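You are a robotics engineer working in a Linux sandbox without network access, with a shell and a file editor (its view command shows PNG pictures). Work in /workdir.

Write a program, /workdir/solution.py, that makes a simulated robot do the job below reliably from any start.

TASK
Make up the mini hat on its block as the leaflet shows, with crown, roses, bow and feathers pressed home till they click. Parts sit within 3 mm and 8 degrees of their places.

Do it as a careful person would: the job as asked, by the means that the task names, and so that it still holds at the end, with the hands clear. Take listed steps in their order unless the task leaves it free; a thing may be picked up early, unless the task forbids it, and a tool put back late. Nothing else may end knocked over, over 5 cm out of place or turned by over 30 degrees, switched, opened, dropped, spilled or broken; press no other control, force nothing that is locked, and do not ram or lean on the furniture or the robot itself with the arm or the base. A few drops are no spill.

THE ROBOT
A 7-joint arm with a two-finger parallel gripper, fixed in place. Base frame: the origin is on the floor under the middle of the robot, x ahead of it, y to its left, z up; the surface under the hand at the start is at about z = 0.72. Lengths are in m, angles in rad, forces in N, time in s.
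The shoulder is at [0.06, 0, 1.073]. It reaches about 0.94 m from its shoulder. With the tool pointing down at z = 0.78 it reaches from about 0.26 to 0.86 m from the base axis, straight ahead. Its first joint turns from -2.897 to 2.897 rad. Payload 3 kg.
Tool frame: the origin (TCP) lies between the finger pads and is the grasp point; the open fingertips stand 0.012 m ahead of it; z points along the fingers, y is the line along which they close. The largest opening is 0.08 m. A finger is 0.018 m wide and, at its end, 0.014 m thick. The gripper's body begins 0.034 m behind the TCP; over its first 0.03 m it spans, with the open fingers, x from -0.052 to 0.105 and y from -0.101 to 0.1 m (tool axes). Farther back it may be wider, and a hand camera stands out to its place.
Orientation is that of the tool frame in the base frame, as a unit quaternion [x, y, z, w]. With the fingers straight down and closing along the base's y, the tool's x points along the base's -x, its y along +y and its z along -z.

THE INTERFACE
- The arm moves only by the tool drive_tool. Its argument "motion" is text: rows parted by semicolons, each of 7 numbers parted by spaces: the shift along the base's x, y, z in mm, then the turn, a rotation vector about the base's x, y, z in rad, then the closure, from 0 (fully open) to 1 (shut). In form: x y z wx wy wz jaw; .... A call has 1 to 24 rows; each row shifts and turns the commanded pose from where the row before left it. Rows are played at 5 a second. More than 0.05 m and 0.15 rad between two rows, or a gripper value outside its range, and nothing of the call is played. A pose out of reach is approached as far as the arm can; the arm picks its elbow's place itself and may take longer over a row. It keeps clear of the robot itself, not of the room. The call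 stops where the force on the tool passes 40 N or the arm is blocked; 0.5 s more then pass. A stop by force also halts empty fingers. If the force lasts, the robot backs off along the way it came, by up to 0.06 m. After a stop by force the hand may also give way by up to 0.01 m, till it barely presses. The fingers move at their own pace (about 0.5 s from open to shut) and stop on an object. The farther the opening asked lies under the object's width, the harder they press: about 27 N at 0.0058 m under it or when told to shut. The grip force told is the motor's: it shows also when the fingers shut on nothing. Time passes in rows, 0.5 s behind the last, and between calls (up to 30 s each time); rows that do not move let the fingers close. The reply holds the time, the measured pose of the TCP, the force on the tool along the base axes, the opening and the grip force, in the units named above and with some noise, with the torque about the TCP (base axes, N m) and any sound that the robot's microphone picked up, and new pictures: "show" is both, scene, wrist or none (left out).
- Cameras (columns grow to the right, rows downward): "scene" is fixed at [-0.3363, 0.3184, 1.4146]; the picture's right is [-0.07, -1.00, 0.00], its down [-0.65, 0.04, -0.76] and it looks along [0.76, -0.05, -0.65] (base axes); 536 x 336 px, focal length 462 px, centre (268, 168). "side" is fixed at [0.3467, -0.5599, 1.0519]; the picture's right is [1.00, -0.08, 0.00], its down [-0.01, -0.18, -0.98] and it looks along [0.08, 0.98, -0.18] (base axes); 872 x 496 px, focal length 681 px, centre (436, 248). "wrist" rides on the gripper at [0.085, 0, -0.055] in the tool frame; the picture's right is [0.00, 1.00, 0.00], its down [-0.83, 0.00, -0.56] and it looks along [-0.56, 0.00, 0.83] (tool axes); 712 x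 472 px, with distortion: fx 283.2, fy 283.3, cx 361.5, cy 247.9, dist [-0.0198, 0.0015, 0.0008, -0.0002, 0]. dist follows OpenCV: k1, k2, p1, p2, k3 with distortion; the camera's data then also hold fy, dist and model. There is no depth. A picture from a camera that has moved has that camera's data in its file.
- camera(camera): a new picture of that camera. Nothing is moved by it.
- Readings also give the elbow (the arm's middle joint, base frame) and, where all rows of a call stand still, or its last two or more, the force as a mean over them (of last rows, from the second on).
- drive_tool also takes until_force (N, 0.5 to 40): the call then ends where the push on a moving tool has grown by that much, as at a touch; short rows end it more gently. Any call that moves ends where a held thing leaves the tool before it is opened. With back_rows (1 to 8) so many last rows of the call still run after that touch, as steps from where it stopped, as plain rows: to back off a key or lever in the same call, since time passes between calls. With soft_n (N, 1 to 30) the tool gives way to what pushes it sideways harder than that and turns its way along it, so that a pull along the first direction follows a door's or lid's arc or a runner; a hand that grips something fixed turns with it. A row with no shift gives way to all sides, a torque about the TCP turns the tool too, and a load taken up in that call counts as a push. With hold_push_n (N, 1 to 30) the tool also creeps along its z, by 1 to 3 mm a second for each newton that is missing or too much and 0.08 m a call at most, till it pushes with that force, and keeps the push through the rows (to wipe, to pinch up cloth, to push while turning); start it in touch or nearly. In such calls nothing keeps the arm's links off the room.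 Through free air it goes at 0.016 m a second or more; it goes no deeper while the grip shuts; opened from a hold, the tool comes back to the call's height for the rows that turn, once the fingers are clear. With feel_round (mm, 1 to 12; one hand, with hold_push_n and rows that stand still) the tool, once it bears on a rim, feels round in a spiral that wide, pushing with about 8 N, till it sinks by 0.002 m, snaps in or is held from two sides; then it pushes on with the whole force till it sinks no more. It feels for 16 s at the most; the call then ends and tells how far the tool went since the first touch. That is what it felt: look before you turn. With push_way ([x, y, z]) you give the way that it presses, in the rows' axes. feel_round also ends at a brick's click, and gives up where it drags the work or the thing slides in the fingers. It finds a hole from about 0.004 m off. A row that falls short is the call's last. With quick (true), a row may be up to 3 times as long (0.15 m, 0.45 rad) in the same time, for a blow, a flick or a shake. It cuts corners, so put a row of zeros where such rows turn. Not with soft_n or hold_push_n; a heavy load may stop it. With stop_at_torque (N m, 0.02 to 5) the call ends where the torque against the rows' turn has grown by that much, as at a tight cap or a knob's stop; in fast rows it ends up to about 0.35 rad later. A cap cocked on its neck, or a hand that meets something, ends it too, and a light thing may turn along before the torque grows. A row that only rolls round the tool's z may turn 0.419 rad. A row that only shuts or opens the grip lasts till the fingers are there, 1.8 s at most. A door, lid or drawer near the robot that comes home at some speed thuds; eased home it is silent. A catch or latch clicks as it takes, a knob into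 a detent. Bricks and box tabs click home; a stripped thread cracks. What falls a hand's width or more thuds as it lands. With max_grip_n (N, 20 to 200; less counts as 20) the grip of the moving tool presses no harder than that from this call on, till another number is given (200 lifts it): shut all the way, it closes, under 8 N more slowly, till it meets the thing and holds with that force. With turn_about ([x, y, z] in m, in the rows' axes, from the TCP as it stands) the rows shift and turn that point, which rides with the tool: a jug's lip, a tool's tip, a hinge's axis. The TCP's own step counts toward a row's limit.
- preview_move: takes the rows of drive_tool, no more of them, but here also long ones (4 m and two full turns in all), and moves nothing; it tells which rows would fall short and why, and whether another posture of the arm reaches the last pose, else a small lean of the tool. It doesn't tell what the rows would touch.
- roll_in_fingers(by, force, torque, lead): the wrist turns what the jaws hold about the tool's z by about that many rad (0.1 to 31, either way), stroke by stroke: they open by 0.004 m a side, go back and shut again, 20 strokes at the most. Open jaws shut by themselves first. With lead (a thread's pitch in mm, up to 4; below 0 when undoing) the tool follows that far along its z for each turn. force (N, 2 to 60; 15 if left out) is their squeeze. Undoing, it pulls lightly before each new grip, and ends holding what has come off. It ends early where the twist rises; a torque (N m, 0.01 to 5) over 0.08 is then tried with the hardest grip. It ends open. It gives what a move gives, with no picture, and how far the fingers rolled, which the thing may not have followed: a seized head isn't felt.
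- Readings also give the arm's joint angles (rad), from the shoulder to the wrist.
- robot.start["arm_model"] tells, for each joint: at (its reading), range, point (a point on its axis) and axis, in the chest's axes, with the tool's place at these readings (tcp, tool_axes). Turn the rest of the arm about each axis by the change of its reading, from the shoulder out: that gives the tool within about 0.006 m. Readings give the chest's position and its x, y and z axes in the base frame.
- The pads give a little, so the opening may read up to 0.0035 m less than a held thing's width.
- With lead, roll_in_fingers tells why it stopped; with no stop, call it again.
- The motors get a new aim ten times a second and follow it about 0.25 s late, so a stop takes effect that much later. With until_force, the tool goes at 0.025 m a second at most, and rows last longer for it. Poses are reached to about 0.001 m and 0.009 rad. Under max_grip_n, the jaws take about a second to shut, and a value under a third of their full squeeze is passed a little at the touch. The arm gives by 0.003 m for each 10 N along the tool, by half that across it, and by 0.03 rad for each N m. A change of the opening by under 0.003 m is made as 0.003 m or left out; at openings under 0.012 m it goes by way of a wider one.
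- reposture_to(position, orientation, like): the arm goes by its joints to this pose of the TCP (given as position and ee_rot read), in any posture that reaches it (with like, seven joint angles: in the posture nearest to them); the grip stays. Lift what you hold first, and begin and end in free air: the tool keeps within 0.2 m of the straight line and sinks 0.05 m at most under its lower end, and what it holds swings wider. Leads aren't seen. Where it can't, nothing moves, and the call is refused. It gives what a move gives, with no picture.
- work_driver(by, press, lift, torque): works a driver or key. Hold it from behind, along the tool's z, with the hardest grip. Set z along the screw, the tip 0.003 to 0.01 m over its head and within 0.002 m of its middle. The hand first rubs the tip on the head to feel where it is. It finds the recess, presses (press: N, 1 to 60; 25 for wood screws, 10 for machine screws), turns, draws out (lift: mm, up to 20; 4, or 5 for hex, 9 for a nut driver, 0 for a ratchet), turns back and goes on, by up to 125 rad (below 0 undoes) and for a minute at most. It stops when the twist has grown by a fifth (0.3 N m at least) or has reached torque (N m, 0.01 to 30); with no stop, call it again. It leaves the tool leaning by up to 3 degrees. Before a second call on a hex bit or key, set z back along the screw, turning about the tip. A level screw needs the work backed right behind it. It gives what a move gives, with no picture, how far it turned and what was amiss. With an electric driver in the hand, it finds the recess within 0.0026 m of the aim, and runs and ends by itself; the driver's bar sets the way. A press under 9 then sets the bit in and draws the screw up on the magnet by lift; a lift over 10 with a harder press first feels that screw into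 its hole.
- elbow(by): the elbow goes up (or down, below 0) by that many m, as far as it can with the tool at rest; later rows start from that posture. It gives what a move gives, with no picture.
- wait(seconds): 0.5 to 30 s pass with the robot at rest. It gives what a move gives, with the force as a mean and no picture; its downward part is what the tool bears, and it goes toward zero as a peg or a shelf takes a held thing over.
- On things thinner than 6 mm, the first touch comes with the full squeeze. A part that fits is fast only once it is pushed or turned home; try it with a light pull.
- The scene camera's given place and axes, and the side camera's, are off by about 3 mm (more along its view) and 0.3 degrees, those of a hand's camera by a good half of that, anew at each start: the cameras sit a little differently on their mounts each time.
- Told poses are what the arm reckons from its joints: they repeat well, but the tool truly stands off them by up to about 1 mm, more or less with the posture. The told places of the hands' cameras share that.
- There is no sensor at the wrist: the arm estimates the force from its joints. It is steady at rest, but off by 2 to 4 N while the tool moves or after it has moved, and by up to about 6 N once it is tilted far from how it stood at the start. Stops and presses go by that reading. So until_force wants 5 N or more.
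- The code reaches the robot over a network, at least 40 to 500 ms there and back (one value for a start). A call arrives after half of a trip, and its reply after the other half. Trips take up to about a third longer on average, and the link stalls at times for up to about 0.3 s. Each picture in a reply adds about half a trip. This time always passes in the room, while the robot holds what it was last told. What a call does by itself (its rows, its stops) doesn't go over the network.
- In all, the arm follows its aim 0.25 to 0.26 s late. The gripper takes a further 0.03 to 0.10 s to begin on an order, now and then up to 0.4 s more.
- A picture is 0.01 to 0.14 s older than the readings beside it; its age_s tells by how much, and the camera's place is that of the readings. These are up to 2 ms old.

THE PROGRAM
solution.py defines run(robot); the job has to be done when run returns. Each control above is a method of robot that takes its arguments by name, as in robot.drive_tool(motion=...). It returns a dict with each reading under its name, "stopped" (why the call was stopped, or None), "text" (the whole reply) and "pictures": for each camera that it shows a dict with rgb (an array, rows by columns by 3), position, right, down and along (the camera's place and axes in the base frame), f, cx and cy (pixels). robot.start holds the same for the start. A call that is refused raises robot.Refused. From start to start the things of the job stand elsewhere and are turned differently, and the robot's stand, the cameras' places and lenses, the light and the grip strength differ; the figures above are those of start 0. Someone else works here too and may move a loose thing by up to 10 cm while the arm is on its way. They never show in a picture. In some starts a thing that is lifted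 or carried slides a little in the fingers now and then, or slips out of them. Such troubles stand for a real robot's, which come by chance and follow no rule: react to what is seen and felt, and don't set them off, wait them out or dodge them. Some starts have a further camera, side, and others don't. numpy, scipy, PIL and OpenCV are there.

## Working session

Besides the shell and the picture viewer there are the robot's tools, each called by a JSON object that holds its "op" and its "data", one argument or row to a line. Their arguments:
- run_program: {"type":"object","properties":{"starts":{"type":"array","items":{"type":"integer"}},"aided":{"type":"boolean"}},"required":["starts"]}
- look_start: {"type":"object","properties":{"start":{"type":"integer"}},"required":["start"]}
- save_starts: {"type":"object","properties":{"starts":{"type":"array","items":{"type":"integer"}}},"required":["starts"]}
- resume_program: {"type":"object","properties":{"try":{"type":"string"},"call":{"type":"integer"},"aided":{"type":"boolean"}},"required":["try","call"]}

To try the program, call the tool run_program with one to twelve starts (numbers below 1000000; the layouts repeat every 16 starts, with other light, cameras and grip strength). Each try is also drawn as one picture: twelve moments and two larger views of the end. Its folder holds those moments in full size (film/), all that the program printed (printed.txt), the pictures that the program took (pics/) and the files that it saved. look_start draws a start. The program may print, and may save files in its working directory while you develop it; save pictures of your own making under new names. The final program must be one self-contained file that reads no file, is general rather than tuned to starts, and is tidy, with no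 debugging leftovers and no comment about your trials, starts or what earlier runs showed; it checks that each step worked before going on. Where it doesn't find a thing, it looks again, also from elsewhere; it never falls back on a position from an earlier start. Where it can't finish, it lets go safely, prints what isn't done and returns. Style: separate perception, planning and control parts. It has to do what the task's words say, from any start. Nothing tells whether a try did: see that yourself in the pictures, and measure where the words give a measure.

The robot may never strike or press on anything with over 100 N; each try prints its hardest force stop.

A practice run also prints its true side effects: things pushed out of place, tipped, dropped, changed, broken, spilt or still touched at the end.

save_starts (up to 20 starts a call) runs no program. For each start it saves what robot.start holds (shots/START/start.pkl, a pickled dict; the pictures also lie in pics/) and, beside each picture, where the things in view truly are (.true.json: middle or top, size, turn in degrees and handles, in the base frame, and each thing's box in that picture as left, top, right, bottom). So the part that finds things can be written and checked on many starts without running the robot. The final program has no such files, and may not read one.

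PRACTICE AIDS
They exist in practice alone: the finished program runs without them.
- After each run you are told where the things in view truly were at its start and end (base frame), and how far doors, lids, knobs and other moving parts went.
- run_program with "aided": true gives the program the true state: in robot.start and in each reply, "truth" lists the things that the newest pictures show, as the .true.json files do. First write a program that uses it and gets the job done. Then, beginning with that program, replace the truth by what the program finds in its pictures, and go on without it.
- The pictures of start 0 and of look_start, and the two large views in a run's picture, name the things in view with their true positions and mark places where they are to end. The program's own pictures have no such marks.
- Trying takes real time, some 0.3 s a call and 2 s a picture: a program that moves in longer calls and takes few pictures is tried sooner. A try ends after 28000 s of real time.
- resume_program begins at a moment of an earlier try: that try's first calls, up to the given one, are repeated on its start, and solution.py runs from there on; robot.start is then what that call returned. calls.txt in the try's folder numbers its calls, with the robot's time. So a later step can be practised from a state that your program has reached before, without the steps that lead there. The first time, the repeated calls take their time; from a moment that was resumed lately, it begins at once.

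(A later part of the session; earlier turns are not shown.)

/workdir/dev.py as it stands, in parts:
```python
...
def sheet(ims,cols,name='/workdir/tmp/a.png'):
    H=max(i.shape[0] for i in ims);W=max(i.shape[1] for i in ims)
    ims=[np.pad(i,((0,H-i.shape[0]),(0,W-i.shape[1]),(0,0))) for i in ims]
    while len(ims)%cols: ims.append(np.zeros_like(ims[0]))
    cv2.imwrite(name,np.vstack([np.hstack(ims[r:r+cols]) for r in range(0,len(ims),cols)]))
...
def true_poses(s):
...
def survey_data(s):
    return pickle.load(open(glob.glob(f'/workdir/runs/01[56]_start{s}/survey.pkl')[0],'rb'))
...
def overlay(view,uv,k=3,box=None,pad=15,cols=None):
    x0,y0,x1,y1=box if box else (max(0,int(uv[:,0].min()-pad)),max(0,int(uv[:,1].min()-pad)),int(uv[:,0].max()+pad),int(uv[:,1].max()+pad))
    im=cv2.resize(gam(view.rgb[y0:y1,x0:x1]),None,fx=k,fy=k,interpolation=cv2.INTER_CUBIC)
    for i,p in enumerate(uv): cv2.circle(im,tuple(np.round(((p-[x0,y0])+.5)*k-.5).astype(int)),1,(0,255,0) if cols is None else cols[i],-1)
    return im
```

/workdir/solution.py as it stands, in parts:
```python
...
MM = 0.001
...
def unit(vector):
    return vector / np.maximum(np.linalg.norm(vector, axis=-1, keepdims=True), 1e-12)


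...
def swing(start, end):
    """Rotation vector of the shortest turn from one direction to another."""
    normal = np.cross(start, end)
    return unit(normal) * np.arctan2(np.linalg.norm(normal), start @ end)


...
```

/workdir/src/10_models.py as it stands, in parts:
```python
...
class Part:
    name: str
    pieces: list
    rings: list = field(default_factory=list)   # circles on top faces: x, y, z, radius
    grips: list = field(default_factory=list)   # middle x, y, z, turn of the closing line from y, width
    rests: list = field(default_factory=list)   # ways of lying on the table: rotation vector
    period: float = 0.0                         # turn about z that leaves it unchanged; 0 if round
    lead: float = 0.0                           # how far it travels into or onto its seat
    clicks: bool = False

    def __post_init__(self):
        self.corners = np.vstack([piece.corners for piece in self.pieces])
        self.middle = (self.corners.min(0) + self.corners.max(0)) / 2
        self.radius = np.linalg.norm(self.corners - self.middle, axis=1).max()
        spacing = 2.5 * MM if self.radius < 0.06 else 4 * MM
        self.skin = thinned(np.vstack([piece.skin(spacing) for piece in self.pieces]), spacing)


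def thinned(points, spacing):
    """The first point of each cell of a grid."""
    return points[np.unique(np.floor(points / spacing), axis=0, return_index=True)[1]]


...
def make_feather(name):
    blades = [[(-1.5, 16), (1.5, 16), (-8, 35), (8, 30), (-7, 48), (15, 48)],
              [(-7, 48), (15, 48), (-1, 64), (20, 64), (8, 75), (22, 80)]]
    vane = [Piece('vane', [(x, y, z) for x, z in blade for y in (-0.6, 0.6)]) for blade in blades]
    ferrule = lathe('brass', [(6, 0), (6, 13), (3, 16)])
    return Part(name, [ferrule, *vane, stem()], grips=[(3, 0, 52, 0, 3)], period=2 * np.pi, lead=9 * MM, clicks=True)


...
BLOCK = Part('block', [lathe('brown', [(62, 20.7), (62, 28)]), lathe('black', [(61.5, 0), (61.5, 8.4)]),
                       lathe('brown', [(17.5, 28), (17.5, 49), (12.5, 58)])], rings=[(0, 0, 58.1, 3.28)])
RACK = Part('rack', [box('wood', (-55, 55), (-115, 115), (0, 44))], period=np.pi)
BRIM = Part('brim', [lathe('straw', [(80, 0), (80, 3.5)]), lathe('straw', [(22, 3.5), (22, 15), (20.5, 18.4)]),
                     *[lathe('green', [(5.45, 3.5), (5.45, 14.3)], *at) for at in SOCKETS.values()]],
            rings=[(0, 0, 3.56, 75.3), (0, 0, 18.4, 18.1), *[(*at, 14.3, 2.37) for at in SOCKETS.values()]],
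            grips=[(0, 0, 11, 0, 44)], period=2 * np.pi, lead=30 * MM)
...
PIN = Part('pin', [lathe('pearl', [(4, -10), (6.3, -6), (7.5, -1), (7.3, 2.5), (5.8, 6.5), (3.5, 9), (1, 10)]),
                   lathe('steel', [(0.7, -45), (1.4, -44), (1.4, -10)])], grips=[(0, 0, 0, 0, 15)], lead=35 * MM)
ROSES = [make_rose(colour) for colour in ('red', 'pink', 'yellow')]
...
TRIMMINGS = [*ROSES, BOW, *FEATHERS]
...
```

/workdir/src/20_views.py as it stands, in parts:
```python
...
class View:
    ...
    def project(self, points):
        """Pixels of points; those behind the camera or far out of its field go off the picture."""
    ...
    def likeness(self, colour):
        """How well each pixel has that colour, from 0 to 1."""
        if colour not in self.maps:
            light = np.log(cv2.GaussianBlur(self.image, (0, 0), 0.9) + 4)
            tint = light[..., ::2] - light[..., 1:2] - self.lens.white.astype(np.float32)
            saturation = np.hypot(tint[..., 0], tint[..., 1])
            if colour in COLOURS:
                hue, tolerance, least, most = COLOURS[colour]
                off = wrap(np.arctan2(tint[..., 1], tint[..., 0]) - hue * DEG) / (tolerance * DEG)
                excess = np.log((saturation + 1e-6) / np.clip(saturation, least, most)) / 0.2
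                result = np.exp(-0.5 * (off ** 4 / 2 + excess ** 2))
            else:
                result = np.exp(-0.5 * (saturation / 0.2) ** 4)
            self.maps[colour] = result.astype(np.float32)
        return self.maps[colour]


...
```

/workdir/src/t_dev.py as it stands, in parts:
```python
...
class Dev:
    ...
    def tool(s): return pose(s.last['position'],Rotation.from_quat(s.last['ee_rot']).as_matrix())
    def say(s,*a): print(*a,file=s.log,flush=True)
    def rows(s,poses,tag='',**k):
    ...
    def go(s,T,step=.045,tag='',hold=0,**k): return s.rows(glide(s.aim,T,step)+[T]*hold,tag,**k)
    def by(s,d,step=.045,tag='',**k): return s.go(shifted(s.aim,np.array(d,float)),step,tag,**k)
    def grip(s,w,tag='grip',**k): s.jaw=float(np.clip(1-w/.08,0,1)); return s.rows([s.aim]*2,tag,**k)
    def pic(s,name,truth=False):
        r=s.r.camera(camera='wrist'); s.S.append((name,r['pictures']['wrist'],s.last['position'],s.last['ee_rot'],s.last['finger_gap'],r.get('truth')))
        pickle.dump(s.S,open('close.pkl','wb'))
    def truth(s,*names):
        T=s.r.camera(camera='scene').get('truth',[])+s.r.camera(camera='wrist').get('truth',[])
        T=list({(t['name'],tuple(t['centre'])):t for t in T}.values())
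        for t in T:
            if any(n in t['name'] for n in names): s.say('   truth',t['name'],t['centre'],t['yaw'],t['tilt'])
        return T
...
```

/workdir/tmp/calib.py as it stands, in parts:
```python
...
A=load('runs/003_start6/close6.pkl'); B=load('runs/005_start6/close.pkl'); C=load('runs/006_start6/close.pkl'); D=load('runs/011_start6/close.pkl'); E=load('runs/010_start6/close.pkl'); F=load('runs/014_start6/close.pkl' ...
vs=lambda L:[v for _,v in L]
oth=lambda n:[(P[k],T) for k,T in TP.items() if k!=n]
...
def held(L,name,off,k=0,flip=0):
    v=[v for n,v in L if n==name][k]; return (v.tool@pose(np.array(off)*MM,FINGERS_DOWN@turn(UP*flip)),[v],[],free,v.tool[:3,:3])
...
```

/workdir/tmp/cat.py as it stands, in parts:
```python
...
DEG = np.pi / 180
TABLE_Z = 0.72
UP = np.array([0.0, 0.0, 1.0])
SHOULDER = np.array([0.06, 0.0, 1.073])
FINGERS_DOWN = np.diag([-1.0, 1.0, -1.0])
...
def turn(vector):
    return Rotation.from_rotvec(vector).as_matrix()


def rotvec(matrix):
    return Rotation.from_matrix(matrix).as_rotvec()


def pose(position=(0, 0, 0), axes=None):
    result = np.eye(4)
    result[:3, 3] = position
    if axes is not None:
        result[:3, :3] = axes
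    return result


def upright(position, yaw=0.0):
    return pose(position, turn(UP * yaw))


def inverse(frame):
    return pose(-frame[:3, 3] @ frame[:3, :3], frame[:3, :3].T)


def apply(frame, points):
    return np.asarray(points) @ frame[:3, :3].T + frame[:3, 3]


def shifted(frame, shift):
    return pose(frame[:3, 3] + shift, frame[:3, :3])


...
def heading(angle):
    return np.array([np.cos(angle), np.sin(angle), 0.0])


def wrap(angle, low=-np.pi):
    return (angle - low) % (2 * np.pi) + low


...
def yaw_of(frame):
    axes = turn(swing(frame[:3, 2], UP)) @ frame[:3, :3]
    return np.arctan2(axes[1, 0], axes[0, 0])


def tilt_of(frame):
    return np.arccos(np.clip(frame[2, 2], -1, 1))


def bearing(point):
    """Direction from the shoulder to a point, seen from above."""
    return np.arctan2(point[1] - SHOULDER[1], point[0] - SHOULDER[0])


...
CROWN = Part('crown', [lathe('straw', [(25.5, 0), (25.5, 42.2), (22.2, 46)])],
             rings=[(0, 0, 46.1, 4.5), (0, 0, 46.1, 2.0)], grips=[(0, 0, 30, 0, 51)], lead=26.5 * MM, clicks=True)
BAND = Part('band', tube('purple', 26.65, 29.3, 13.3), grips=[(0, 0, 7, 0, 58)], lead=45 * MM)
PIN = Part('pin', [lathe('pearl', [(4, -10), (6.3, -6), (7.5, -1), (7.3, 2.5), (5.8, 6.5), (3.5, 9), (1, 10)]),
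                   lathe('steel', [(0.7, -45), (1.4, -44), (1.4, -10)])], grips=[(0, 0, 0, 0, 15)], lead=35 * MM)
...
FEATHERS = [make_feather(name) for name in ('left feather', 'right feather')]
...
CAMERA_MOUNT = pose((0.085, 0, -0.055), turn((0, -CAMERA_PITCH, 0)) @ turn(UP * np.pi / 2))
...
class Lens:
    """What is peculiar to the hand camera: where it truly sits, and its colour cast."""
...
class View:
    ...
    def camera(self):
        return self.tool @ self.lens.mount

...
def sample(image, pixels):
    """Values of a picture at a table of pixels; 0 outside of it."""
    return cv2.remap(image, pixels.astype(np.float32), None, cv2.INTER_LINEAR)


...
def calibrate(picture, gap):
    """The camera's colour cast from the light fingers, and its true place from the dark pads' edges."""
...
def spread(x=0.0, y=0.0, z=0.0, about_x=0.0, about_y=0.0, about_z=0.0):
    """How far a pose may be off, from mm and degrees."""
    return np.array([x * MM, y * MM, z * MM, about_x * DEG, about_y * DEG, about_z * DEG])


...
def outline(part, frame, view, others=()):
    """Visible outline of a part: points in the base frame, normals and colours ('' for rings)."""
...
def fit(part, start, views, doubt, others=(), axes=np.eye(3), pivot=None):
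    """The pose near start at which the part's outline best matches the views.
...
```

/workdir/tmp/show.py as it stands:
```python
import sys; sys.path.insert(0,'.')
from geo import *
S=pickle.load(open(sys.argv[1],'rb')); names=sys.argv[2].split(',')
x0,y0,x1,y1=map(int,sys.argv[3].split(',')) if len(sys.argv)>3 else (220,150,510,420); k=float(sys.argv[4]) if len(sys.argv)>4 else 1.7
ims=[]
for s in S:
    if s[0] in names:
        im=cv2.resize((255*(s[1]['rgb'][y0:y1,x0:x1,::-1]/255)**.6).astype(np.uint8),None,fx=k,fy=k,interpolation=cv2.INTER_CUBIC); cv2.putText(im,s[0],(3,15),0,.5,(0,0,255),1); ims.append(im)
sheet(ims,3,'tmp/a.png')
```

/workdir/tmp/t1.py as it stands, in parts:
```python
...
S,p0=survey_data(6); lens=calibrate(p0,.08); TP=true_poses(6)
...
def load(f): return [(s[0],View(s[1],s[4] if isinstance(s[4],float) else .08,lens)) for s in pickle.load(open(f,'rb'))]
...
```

View /workdir/tmp/a.png

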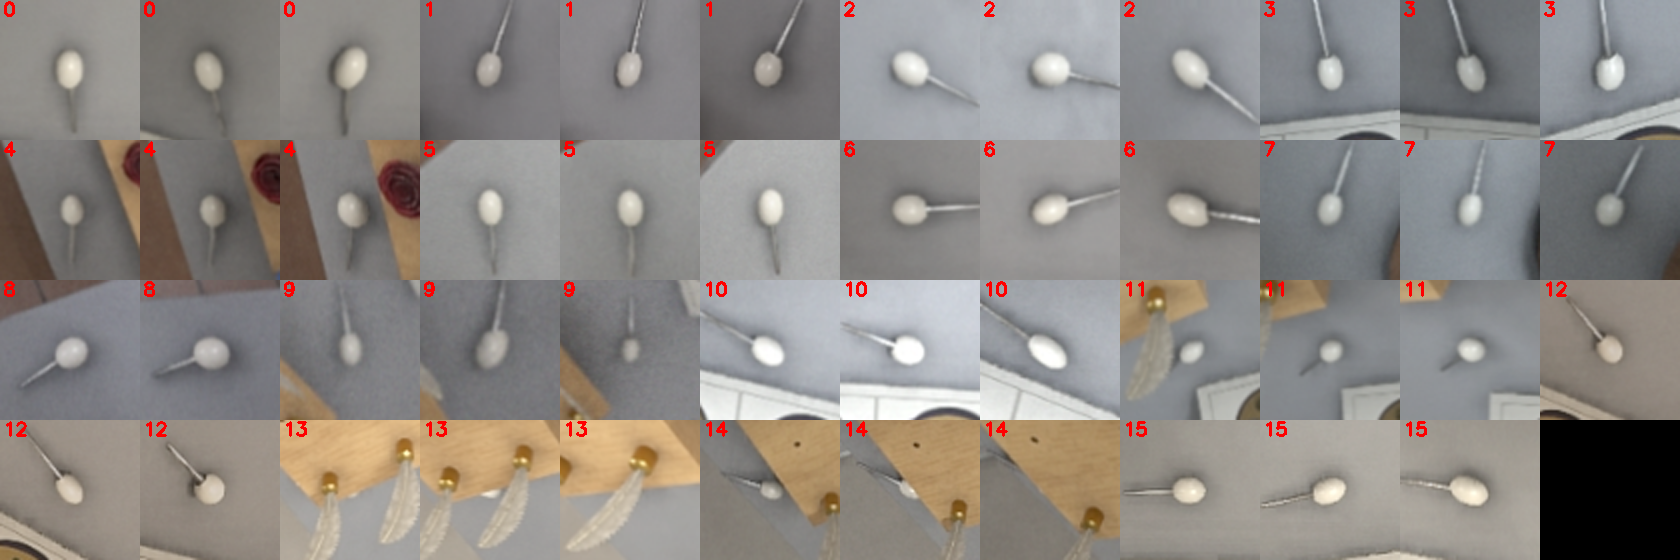

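```bash
cd /workdir && python - <<'E'
s=open('src/20_views.py').read()
s=s.replace("""                result = np.exp(-0.5 * (saturation / 0.2) ** 4)
""","""                result = np.exp(-0.5 * (saturation / 0.2) ** 4)
            if colour == 'pearl':
                result *= np.clip(cv2.morphologyEx(light.min(2), cv2.MORPH_TOPHAT, np.ones((51, 51))) / 0.25, 0, 1)
""")
open('src/20_views.py','w').write(s)
E
cat > tmp/c2.py <<'E'
import sys; sys.path.insert(0,'.'); sys.path.insert(0,'tmp')
from calib import *
ims=[]
print([n for n,_ in F],[n for n,_ in D],[n for n,_ in E])
def show(part,T,v,oth=(),k=4):
    uv=v.project(outline(part,T,v,oth)[0]); ims.append(overlay(v,uv,k=min(k,400/(np.ptp(uv,axis=0).max()+24)),pad=12))
h=pose([-.0035,0,.0086],turn([0,np.pi+37*DEG,0]))
for n,v in F:
    if n in('pin_shut','pin_held','pin_high','pin_hover'):
        f=fit(PIN,v.tool@h,[v],spread(1.5,.5,1.5,5,5,5),[],v.tool[:3,:3],np.zeros(3)); Q=inverse(v.tool)@f.pose
        print(n,Q[:3,3]*1000,apply(Q,[0,0,-.045])*1000,f.support,f.colour,f.seen); show(PIN,f.pose,v)
for k,(off,fl) in enumerate((((3,0,52),0),((-3,0,52),np.pi))):
    g=held(D,'feather_held',off,k,fl); v=g[1][0]
    f=fit(FEATHERS[0],g[0],[v],spread(1,.5,1,2,2,2),[],v.tool[:3,:3]); Q=inverse(v.tool)@f.pose; print('feather',Q[:3,3]*1000,rotvec(Q[:3,:3]@FINGERS_DOWN@turn(UP*fl))/DEG,f.support,f.colour,f.seen); show(FEATHERS[0],f.pose,v)
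for v in vs(A[21:25])[:2]+vs(B[0:6])[:0]:
    f=fit(FEATHERS[0],TP['left feather'],[v],spread(1,1,0,0,0,3),oth('left feather')); show(FEATHERS[0],f.pose,v,oth('left feather'))
for v in [F[-1][1]]+[v for n,v in E if n=='band_done']:
    f=fit(CROWN,upright([.4573,-.0178,.7515]),[v],spread(1,1,0.3),[(BAND,upright([.4573,-.0178,.7525]))]); print(f.pose[:3,3],f.support); show(CROWN,f.pose,v)
sheet(ims,5)
E
python tmp/c2.py
```

```text
['pin_laid', 'pin_pre', 'pin_at', 'pin_shut', 'pin_held', 'pin_high', 'pin_hover'] ['bow_pre', 'bow_held', 'bow_above', 'bow_hover', 'bow_down', 'bow_done', 'feather_pre', 'feather_held', 'feather_above', 'feather_hover', 'feather_down', 'feather_done', 'feather_pre', 'feather_held', 'feather_above', 'feather_hover', 'feather_down', 'feather_done', 'pin_pre', 'pin_held', 'pin_laid'] ['band_held', 'band_hover', 'band_down', 'band_done', 'red_held', 'red_hover', 'red_down', 'red_down', 'red_done', 'pink_held', 'pink_hover', 'pink_down', 'pink_down', 'pink_feel', 'pink_done', 'yellow_held', 'yellow_hover', 'yellow_down', 'yellow_down', 'yellow_done']
pin_shut [-3.8  -0.02  8.89] [24.39  2.89 43.84] 0.6169076183797316 0.9863123094334322 85
pin_held [-4.16  0.01  9.25] [23.9  4.  44.2] 0.7835854764796789 0.9872490976537976 84
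pin_high [-4.13 -0.13  9.44] [24.95  3.29 43.61] 0.8828956149397044 0.9041849148560719 83
pin_hover [-3.52 -0.09  9.22] [23.18  3.35 45.28] 0.8168666633272901 0.7318007326348269 83
feather [ 1.5  -0.24 51.77] [-0.14 -1.42  0.06] 0.7512314153135607 0.7604014317697636 107
feather [-3.76  0.42 51.85] [-0.06 -0.74  0.39] 0.869353950967837 0.7307205847443167 105
[ 0.46 -0.02  0.75] 0.7620450883590701
[ 0.46 -0.02  0.75] 0.7832032128685232
```

View /workdir/tmp/a.png

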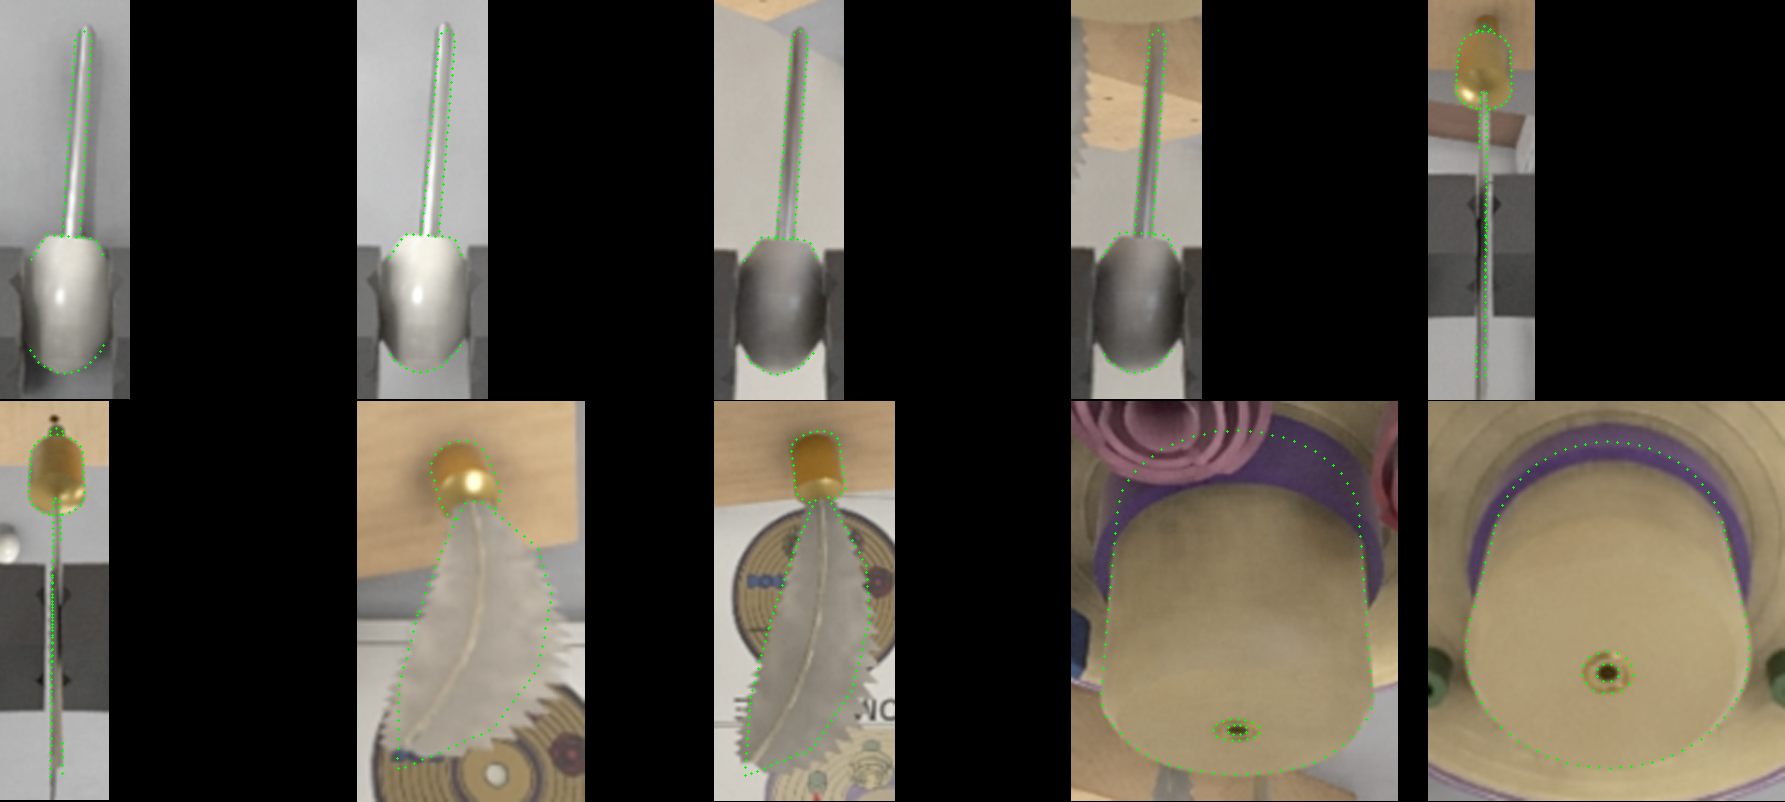

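```bash
cd /workdir && python - <<'E'
import sys; sys.path.insert(0,'.'); sys.path.insert(0,'tmp')
from t1 import *
print(lens.mount[:3,3].tolist(),lens.white.tolist())
open('src/t_pin5.py','w').write('''
def run(robot):
    d=Dev(robot); lens=Lens(CAMERA_MOUNT.copy(),np.array(%r)); lens.mount[:3,3]=%r
    def look(n):
        d.pic(n); return View(d.S[-1][1],d.last['finger_gap'],lens)
    v=look('a')
    c=fit(CROWN,upright([.4573,-.0178,.7515]),[v],spread(1,1,0.1),[(BAND,upright([.4573,-.0178,.7525]))]).pose
    h=pose([-.0040,0,.0092],turn([0,np.pi+39*DEG,0]))
    f=fit(PIN,v.tool@h,[v],spread(.5,.3,.5,5,1,5),[],v.tool[:3,:3],np.zeros(3)); H=inverse(v.tool)@f.pose
    d.say('crown',c[:3,3]*1000,'tip',apply(H,[0,0,-.045])*1000)
    d.truth('pin','crown')
    G=d.tool@H; axis=turn(swing(G[:3,2],UP))@G[:3,:3]
    wk=unit(d.tool[:3,0]*[1,1,0]); side=np.cross(UP,wk)
    for a,b in [(0,0),(1,0),(-1,0),(2,0),(-2,0),(0,1),(0,-1),(0,2),(0,-2),(3,0),(-3,0),(0,0)]:
        T=pose(c[:3,3]+UP*(.046+.045+.003)+(wk*a+side*b)*MM,axis)@inverse(H)
        d.go(T,hold=2,tag='to'); 
        d.by([0,0,-.009],step=.0015,until_force=5,tag='down')
        d.say('TRY',a,b,'depth',round((T[2,3]-d.tool[2,3])*1000-3,1),bool(d.last['stopped']))
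        d.pic('d%%d%%d'%%(a,b)); d.truth('pin')
        d.go(T,step=.004,tag='up')
    d.by([0,0,-.045],step=.002,until_force=6,tag='home'); d.pic('home'); d.truth('pin')
    d.grip(.025); d.by(-d.tool[:3,2]*.04); d.by([0,0,.05]); d.pic('end'); d.truth('pin','crown')
'''%(lens.white.tolist(),lens.mount[:3,3].tolist()))
E
cat src/[0-9]*.py src/t_dev.py src/t_pin5.py > solution.py
```

```text
[0.0868990780203497, 0.000613987620722709, -0.058071106281343605] [0.02527358055114746, 0.0032527732849121083]
```

{"op": "resume_program", "data": {
  "try": "014_start6",
  "call": 307,
  "aided": true
}}

```text
start 6: the program ran to its end; ended at 402 s after 85 calls; force stops 0; side effects: none; picture: runs/017_start6/film.png
truly, at the start (base frame, m): hat block middle [0.457, -0.017, 0.749], turned 89.0 degrees; straw hat brim middle [0.483, 0.339, 0.729], turned 60.0 degrees; hat band middle [0.658, 0.221, 0.726], turned -73.0 degrees; pearl hatpin middle [0.673, 0.005, 0.725], turned 5.0 degrees; straw hat crown middle [0.629, 0.115, 0.743], turned -92.0 degrees; hat feather middle [0.672, -0.139, 0.799], turned -78.0 degrees; hat rose middle [0.507, -0.228, 0.769], turned -78.0 degrees; hat rose middle [0.554, -0.157, 0.769], turned -78.0 degrees; hat rose middle [0.495, -0.169, 0.769], turned -78.0 degrees; hat bow middle [0.566, -0.215, 0.768], turned -78.0 degrees; hat feather middle [0.685, -0.198, 0.799], turned -78.0 degrees; mini hat leaflet middle [0.843, 0.04, 0.853], turned -91.0 degrees; trimmings block middle [0.589, -0.18, 0.742], turned -78.0 degrees
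truly, at the end (base frame, m): hat block middle [0.457, -0.017, 0.749], turned 89.0 degrees; straw hat brim middle [0.457, -0.018, 0.757], turned -90.0 degrees; hat band middle [0.457, -0.018, 0.759], turned -96.0 degrees; pearl hatpin middle [0.457, -0.018, 0.79], turned 124.0 degrees; straw hat crown middle [0.457, -0.018, 0.775], turned -93.0 degrees; hat feather middle [0.487, 0.018, 0.798], turned -90.0 degrees; hat rose middle [0.444, 0.033, 0.767], turned 75.0 degrees; hat rose middle [0.41, 0.004, 0.767], turned -55.0 degrees; hat rose middle [0.41, -0.04, 0.767], turned -4.0 degrees; hat bow middle [0.443, -0.068, 0.766], turned -90.0 degrees; hat feather middle [0.487, -0.068, 0.798], turned -90.0 degrees; trimmings block middle [0.589, -0.179, 0.742], turned -78.0 degrees; mini hat leaflet middle [0.843, 0.04, 0.853], turned -91.0 degrees
```

```bash
cd /workdir && grep -E "TRY|truth|crown|home" runs/017_start6/log.txt | cut -c1-330; python tmp/show.py runs/017_start6/close.pkl a,d00,d20,d-20,d30,d-30,d02,home,end 260,130,460,380 2
```

```text
crown [458.16195965 -18.93555529 751.53629387] tip [24.27098956  3.31701783 44.30834422]
   truth pearl hatpin [0.457, -0.015, 0.836] 124.0 5
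   truth straw hat crown [0.457, -0.018, 0.775] -93.0 0
TRY 0 0 depth 6.3 False
   truth pearl hatpin [0.457, -0.017, 0.819] 124.0 0
TRY 1 0 depth 5.0 True
   truth pearl hatpin [0.457, -0.017, 0.82] 124.0 1
TRY -1 0 depth 0.6 True
   truth pearl hatpin [0.458, -0.018, 0.824] 124.0 1
TRY 2 0 depth 6.2 False
   truth pearl hatpin [0.456, -0.017, 0.819] 124.0 2
TRY -2 0 depth -1.3 True
   truth pearl hatpin [0.459, -0.019, 0.826] 124.0 2
TRY 0 1 depth -0.3 True
   truth pearl hatpin [0.457, -0.019, 0.825] 124.0 1
TRY 0 -1 depth 6.2 False
   truth pearl hatpin [0.457, -0.017, 0.819] 124.0 2
TRY 0 2 depth -1.2 True
   truth pearl hatpin [0.455, -0.02, 0.826] 124.0 2
TRY 0 -2 depth 0.1 True
   truth pearl hatpin [0.458, -0.017, 0.825] 124.0 1
   truth pearl hatpin [0.459, -0.017, 0.825] 124.0 1
TRY 3 0 depth -0.1 True
   truth pearl hatpin [0.455, -0.016, 0.825] 124.0 2
TRY -3 0 depth -1.0 True
   truth pearl hatpin [0.459, -0.02, 0.826] 124.0 2
TRY 0 0 depth 6.2 False
   truth pearl hatpin [0.457, -0.018, 0.819] 124.0 1
home t 396.8 p [0.4506, -0.0136, 0.8147] F [-1.3, 1.0, -0.7] T [-0.34, -0.01, 0.38] gap 0.0129 28.2 q [1.777, 1.162, -1.044, 2.655, 2.168, 0.302, -0.539] stopped in row 20: UF {'stops so far': '2, the hardest at 40 N'}
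   truth pearl hatpin [0.457, -0.018, 0.792] 124.0 1
   truth pearl hatpin [0.457, -0.018, 0.79] 124.0 0
   truth straw hat crown [0.457, -0.018, 0.775] -93.0 0
```

View /workdir/tmp/a.png

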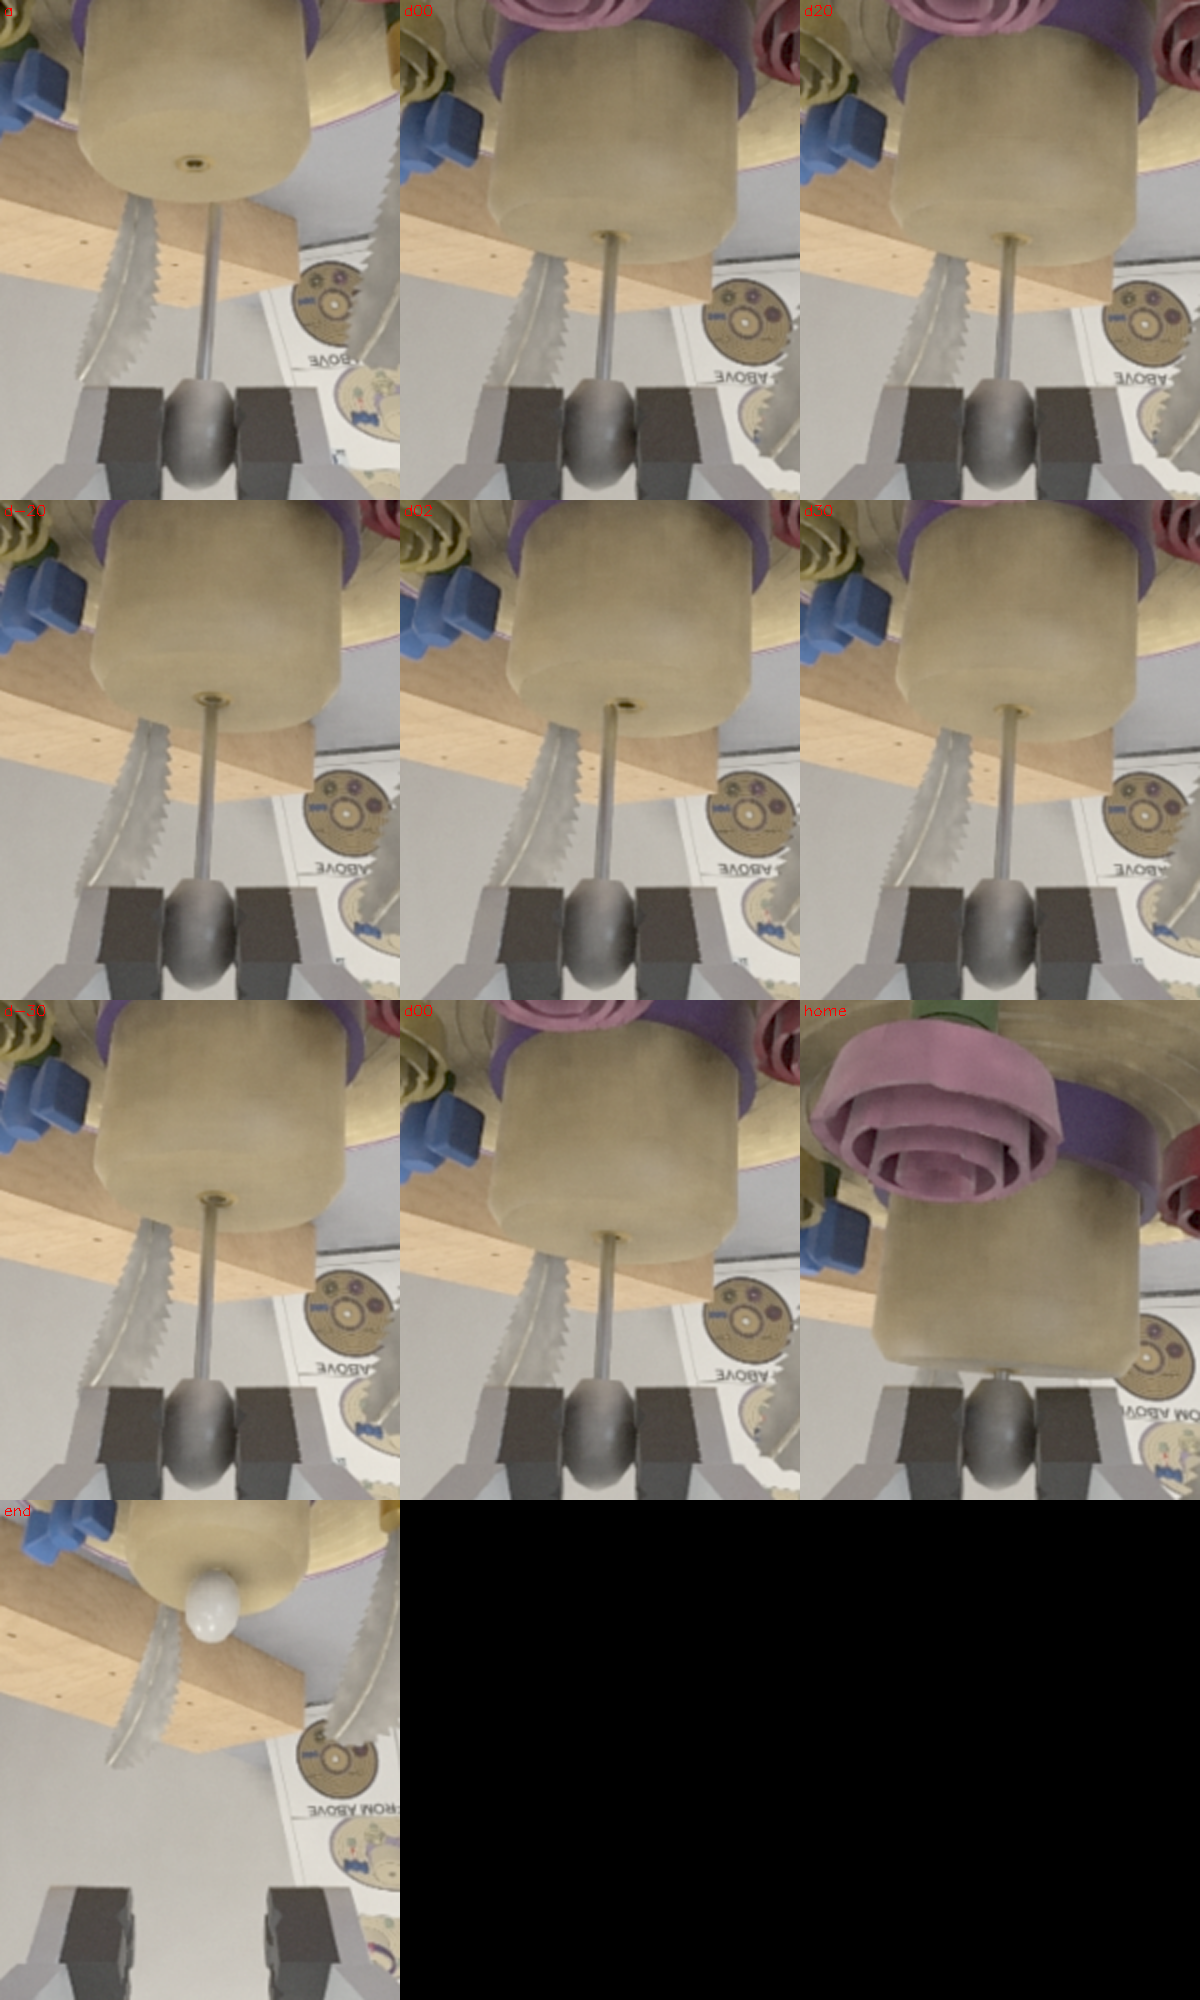

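```bash
cd /workdir && python - <<'E'
s=open('src/10_models.py').read()
s=s.replace("""[[(-1.5, 16), (1.5, 16), (-8, 35), (8, 30), (-7, 48), (15, 48)],
              [(-7, 48), (15, 48), (-1, 64), (20, 64), (8, 75), (22, 80)]]""","""[[(-2, 16), (2, 16), (-8.5, 33), (8.5, 30), (-9, 48), (15, 48)],
              [(-9, 48), (15, 48), (-4, 64), (20.5, 64), (7, 76), (22, 79)]]""")
s=s.replace("(0.7, -45), (1.4, -44), (1.4, -10)])], grips=[(0, 0, 0, 0, 15)], lead=35 * MM)","(0.6, -45), (1.25, -44), (1.25, -10)])],\n           grips=[(0, 0, 0, 0, 15)], rests=[81.5], lead=35 * MM)")
s=s.replace("rests: list = field(default_factory=list)   # ways of lying on the table: rotation vector","rests: tuple = (0,)                         # ways of lying on the table: lean of z in degrees")
open('src/10_models.py','w').write(s)
E
cat > src/40_search.py <<'E'


# ======================================================================================
# Perception: finding the parts, and whatever else stands about
# ======================================================================================

CELL = 3 * MM


def resting(part, lean, yaw, place, floor=TABLE_Z):
    """Pose of a part that lies on a level floor, with its first piece over the place."""
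    axes = turn(UP * yaw) @ turn(np.array(part.rest_axis) * lean * DEG)
    position = np.array([*place[:2], 0]) - axes @ part.pieces[0].middle
    position[2] = floor - (part.corners @ axes[2]).min()
    return pose(position, axes)


def likeness_at(views, colour, points):
    """Likeness of a table of points to a colour; nearer views count more."""
    total, weight = 0.0, 1e-6
    for view in views:
        pixels = view.project(points)
        share = sample(view.free(), pixels) / np.linalg.norm(points - view.camera[:3, 3], axis=-1) ** 4
        total, weight = total + share * sample(view.likeness(colour), pixels), weight + share
    return (total / weight).astype(np.float32)


def template(part, frame):
    """Weights that reward the part's colour within its plan and punish it round about."""
    half = int(2 * part.radius / CELL) + 6
    plan = np.zeros((2 * half + 1,) * 2, np.uint8)
    for piece in part.pieces:
        if piece.colour == part.pieces[0].colour:
            cells = (apply(frame, piece.corners)[:, :2] / CELL + half).round().astype(np.int32)
            cv2.fillConvexPoly(plan, cv2.convexHull(cells), 1)
    border = cv2.dilate(plan, cv2.getStructuringElement(cv2.MORPH_ELLIPSE, (11, 11))) - cv2.dilate(plan, np.ones((3, 3)))
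    return (plan / plan.sum() - 0.8 * border / border.sum()).astype(np.float32)


def yaws_of(part, lean):
    period = part.period if lean % 180 == 0 else 2 * np.pi
    return np.arange(0, period - 1e-6, 15 * DEG) if period else [0.0]


def likely_poses(part, lean, views, centre, radius, floor, vacant):
    """The poses at which the views show most of the part's colour in the part's shape."""
    frames = [resting(part, lean, yaw, (0, 0), floor) for yaw in yaws_of(part, lean)]
    ticks = np.arange(-radius - part.radius, radius + part.radius, CELL)
    points = np.stack(np.meshgrid(centre[0] + ticks, centre[1] + ticks,
                                  apply(frames[0], part.pieces[0].middle)[2]), -1)[:, :, 0]
    likeness = likeness_at(views, part.pieces[0].colour, points)
    responses = np.array([cv2.filter2D(likeness, -1, template(part, frame), borderType=cv2.BORDER_CONSTANT)
                          for frame in frames])
    best = responses.max(0)
    peaks = np.argwhere((best == cv2.dilate(best, np.ones((15, 15)))) & (best > 0.08))
    peaks = sorted((tuple(at) for at in peaks if vacant(points[tuple(at)])), key=lambda at: -best[at])
    return [shifted(frames[responses[:, at[0], at[1]].argmax()], points[at] * (1, 1, 0))
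            for at in peaks[:4] if best[at] > 0.5 * best[peaks[0]]]


def best_views(part, frame, views, others, count):
    """The views that show most of the part's outline."""
    def worth(view):
        return len(outline(part, frame, view, others)[0]) / np.linalg.norm(view.camera[:3, 3] - frame[:3, 3])
    return sorted(views, key=worth, reverse=True)[:count]


def best_turn(part, start, views, others, shift):
    """Fits a part of known lean at any turn about the vertical; shift is how far off it may be, in mm."""
    pivot = part.pieces[0].middle
    views = best_views(part, start, views, others, 3)
    yaws = yaws_of(part, round(tilt_of(start) / DEG))
    about = 7 * (len(yaws) > 1)
    found = fit(part, start, views, spread(shift, shift, about_z=about), others, pivot=pivot)
    if len(yaws) > 1:
        centre, doubt = apply(found.pose, pivot), spread(min(shift, 1.5), min(shift, 1.5), about_z=about)
        starts = [upright(centre, yaw) @ pose(-centre) @ found.pose for yaw in yaws]
        found = max((fit(part, frame, views, doubt, others, pivot=pivot) for frame in starts), key=lambda f: f.score)
    return fit(part, found.pose, views, spread(min(shift, 1.5), min(shift, 1.5), about_z=about / 2), others, pivot=pivot)


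def matched_points(left, right):
    """Points in space that two views from side by side agree on."""
    base = right.camera[:3, 3] - left.camera[:3, 3]
    down = unit(np.cross(left.camera[:3, 2] + right.camera[:3, 2], base))
    focal, (columns, rows) = left.focal[0], np.meshgrid(np.arange(-430, 430), np.arange(-240, 240))
    rays = np.dstack([columns / focal, rows / focal, np.ones(rows.shape)]) @ [unit(base), down, np.cross(unit(base), down)]
    images, free = [], []
    for view in (left, right):
        pixels = view.project(view.camera[:3, 3] + rays).astype(np.float32)
        images.append(cv2.remap(cv2.GaussianBlur(view.rgb, (0, 0), 0.8), pixels, None, cv2.INTER_LINEAR,
                                borderMode=cv2.BORDER_REPLICATE))
        free.append(cv2.erode(sample(view.free(), pixels), np.ones((11, 11))) > 0.5)
    matcher = cv2.StereoSGBM_create(0, 160, 5, P1=600, P2=2400, disp12MaxDiff=1, uniquenessRatio=15,
                                    speckleWindowSize=60, speckleRange=1)
    disparity = matcher.compute(*images) / 16
    texture = cv2.blur(np.abs(cv2.Sobel(images[0].mean(2), -1, 1, 0)) / 8, (3, 3))
    row, column = np.nonzero((disparity > 10) & free[0] & (texture > 2))
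    disparity = disparity[row, column]
    points = left.camera[:3, 3] + rays[row, column] * (focal * np.linalg.norm(base) / disparity)[:, None]
    return points[free[1][row, np.maximum(column - disparity.round().astype(int), 0)]]


def raised_points(views):
    """Points over the table on which at least two pairs of neighbouring views agree."""
    clouds = []
    for left, right in zip(views, views[1:]):
        if left.camera[:3, 2] @ right.camera[:3, 2] > np.cos(20 * DEG):
            points = matched_points(left, right)
            clouds.append(thinned(points[abs(points[:, 2] - TABLE_Z - 0.17) < 0.158], 3 * MM))
    points = np.vstack([np.zeros((0, 3)), *clouds])
    votes = sum(cKDTree(cloud).query(points, distance_upper_bound=8 * MM)[0] < 1 for cloud in clouds)
    return points[votes >= 2]


def clutter_tops(points, known):
    """The upper surface, with its gaps closed, of the points that belong to no known thing."""
    points = points[cKDTree(known).query(points, distance_upper_bound=0.02)[0] > 1]
    points = points[cKDTree(points).query_ball_point(points, 0.012, return_length=True) >= 8]
    cell, half = 8 * MM, 160
    cells = (points[:, :2] / cell).round().astype(int).clip(-half, half) + half
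    heights = np.zeros((2 * half + 1,) * 2, np.float32)
    np.maximum.at(heights, tuple(cells.T), points[:, 2])
    heights = cv2.morphologyEx(heights, cv2.MORPH_CLOSE, np.ones((5, 5)))
    return np.c_[(np.argwhere(heights) - half) * cell, heights[heights > 0]]
E
python - <<'E'
s=open('/workdir/src/10_models.py').read()
s=s.replace("    period: float = 0.0 ","    rest_axis: tuple = (0, 1, 0)                # the axis that it leans about\n    period: float = 0.0 ")
open('/workdir/src/10_models.py','w').write(s)
E
cat > tmp/s2.py <<'E'
import sys; sys.path.insert(0,'.')
from dev import *
P={p.name:p for p in [BLOCK,RACK,BRIM,CROWN,BAND,PIN,*TRIMMINGS]}
for s in map(int,sys.argv[1].split(',')):
    S,p0=survey_data(s); lens=calibrate(p0,.08); TP=true_poses(s); V=[View(p,.08,lens) for p in S]
    st=pickle.load(open(f'shots/{s}/start.pkl','rb')); sc=st['pictures']['scene']
    aim=sc['position']+sc['along']*(TABLE_Z-sc['position'][2])/sc['along'][2]; c=SHOULDER+heading(bearing(aim))*.6
    found={}; line='%2d'%s; t0=time.time()
    for part in (RACK,BLOCK,BRIM,CROWN,BAND,PIN):
        t=time.time(); oth=list(found.items())
        C=likely_poses(part,part.rests[0],V,c,.5,TABLE_Z,lambda p:True); t1=time.time()-t
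        F=sorted([best_turn(part,k,V,oth,5) for k in C],key=lambda f:-f.score)
        if not F: line+=' | %s none'%part.name; continue
        f=F[0]; found[part]=f.pose; T=TP[part.name]
        dy=wrap(yaw_of(f.pose)-yaw_of(T))/DEG if part.period else (np.arccos(np.clip(f.pose[:3,2]@T[:3,2],-1,1))/DEG)
        if part is RACK: dy=(dy+90)%180-90
        line+=' | %s %.1f %.0f° s%.2f/%.2f n%d %.0fs'%(part.name[:3],np.linalg.norm((f.pose-T)[:2,3])*1000,dy,f.score,F[1].score if len(F)>1 else 0,len(F),time.time()-t)
    print(line,flush=True)
E
export OMP_NUM_THREADS=1 OPENBLAS_NUM_THREADS=1; (python tmp/s2.py 0,1,2,3,4,5,6,7 > tmp/o1.txt 2>&1 & sleep 1; python tmp/s2.py 8,9,10,11,12,13,14,15 > tmp/o2.txt 2>&1; wait); cat tmp/o1.txt tmp/o2.txt
```

```text
 0 | rac 0.6 0° s0.80/0.47 n4 3s | blo 1.1 0° s0.69/0.12 n2 1s | bri 1.3 0° s0.41/0.41 n4 15s | cro 0.4 0° s0.81/0.30 n4 1s | ban 1.0 0° s0.71/0.00 n1 1s | pin 309.8 19° s0.27/0.23 n4 5s
 1 | rac 1.0 -0° s0.78/0.45 n4 3s | blo 0.4 0° s0.75/0.12 n3 2s | bri 0.3 0° s0.41/0.41 n4 16s | cro 0.5 0° s0.87/0.40 n4 1s | ban 0.7 0° s0.70/0.00 n1 1s | pin 921.7 50° s0.40/0.35 n4 5s
 2 | rac 5.0 0° s0.67/0.34 n4 3s | blo 0.8 0° s0.73/0.15 n3 1s | bri 0.8 -0° s0.34/0.34 n4 14s | cro 0.5 0° s0.78/0.33 n4 1s | ban 0.6 0° s0.58/0.00 n1 1s | pin 653.1 105° s0.29/0.27 n4 4s
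 3 | rac 1.7 0° s0.86/0.16 n3 3s | blo 1.6 0° s0.77/0.13 n2 1s | bri 1.9 0° s0.43/0.43 n4 15s | cro 2.3 0° s0.84/0.29 n4 1s | ban 1.1 0° s0.78/0.00 n1 1s | pin 278.1 141° s0.29/0.29 n4 5s
 4 | rac 0.4 -0° s0.81/0.37 n4 4s | blo 0.8 0° s0.72/0.00 n1 1s | bri 0.6 -0° s0.33/0.33 n4 14s | cro 0.2 0° s0.80/0.39 n4 1s | ban 1.4 0° s0.57/0.00 n1 2s | pin 589.1 24° s0.37/0.28 n4 6s
 5 | rac 1.5 -0° s0.75/0.17 n4 3s | blo 2.0 0° s0.74/0.18 n3 2s | bri 2.4 -0° s0.43/0.43 n4 16s | cro 1.8 0° s0.74/0.31 n4 1s | ban 1.8 0° s0.69/0.00 n1 1s | pin 331.6 31° s0.57/0.43 n4 6s
 6 | rac 1.4 -0° s0.74/0.43 n4 3s | blo 0.8 0° s0.75/0.00 n1 1s | bri 4.9 -0° s0.29/0.29 n4 15s | cro 1.4 0° s0.84/0.34 n4 1s | ban 0.9 0° s0.73/0.00 n1 1s | pin 283.1 157° s0.38/0.27 n4 5s
 7 | rac 1.0 0° s0.75/0.36 n4 3s | blo 0.8 0° s0.75/0.16 n4 2s | bri 3.0 1° s0.27/0.27 n4 14s | cro 1.1 0° s0.81/0.35 n4 1s | ban 2.1 0° s0.62/0.00 n1 1s | pin 916.9 121° s0.47/0.45 n4 5s
 8 | rac 41.5 0° s0.38/0.29 n4 3s | blo 1.4 0° s0.77/0.17 n4 2s | bri 1.4 -0° s0.42/0.42 n4 14s | cro 1.0 0° s0.85/0.38 n4 1s | ban 1.6 0° s0.64/0.00 n1 1s | pin 1129.9 147° s0.53/0.39 n4 5s
 9 | rac 1.6 0° s0.68/0.32 n2 2s | blo 0.6 0° s0.72/0.00 n1 1s | bri 1.7 -0° s0.34/0.34 n4 16s | cro 0.7 0° s0.71/0.38 n4 1s | ban 0.9 0° s0.64/0.00 n1 1s | pin 814.8 38° s0.51/0.50 n4 4s
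10 | rac 1.1 -0° s0.81/0.15 n2 2s | blo 0.7 0° s0.70/0.16 n2 1s | bri 5.4 0° s0.31/0.31 n4 13s | cro 0.7 0° s0.66/0.31 n4 1s | ban 0.8 0° s0.61/0.00 n1 1s | pin 224.7 154° s0.33/0.26 n4 5s
11 | rac 0.6 -1° s0.71/0.33 n4 3s | blo 1.7 0° s0.71/0.13 n2 1s | bri 1.7 -0° s0.35/0.35 n4 14s | cro 3.1 0° s0.65/0.34 n4 1s | ban 1.7 0° s0.50/0.00 n1 1s | pin 748.5 121° s0.53/0.33 n4 5s
12 | rac 0.5 0° s0.74/0.24 n3 3s | blo 0.9 0° s0.66/0.00 n1 1s | bri 1.1 -0° s0.45/0.05 n2 7s | cro 0.8 0° s0.82/0.42 n4 1s | ban 0.4 0° s0.62/0.00 n1 1s | pin 565.0 161° s0.37/0.33 n4 5s
13 | rac 1.1 0° s0.76/0.41 n4 3s | blo 2.2 0° s0.69/0.14 n3 2s | bri 2.3 0° s0.37/0.37 n4 14s | cro 2.1 0° s0.80/0.29 n4 1s | ban 2.8 0° s0.61/0.00 n1 1s | pin 260.5 150° s0.42/0.32 n4 5s
14 | rac 1.9 0° s0.72/0.38 n4 3s | blo 2.1 0° s0.71/0.20 n3 2s | bri 1.7 -0° s0.38/0.38 n3 11s | cro 4.4 0° s0.60/0.60 n4 1s | ban 3.0 0° s0.53/0.00 n1 1s | pin 1009.3 9° s0.50/0.37 n4 5s
15 | rac 0.7 0° s0.88/0.32 n4 3s | blo 0.5 0° s0.76/0.19 n3 2s | bri 0.7 -0° s0.44/0.43 n4 15s | cro 0.2 0° s0.87/0.39 n4 1s | ban 0.7 0° s0.66/0.00 n1 1s | pin 396.5 160° s0.38/0.28 n4 6s
```

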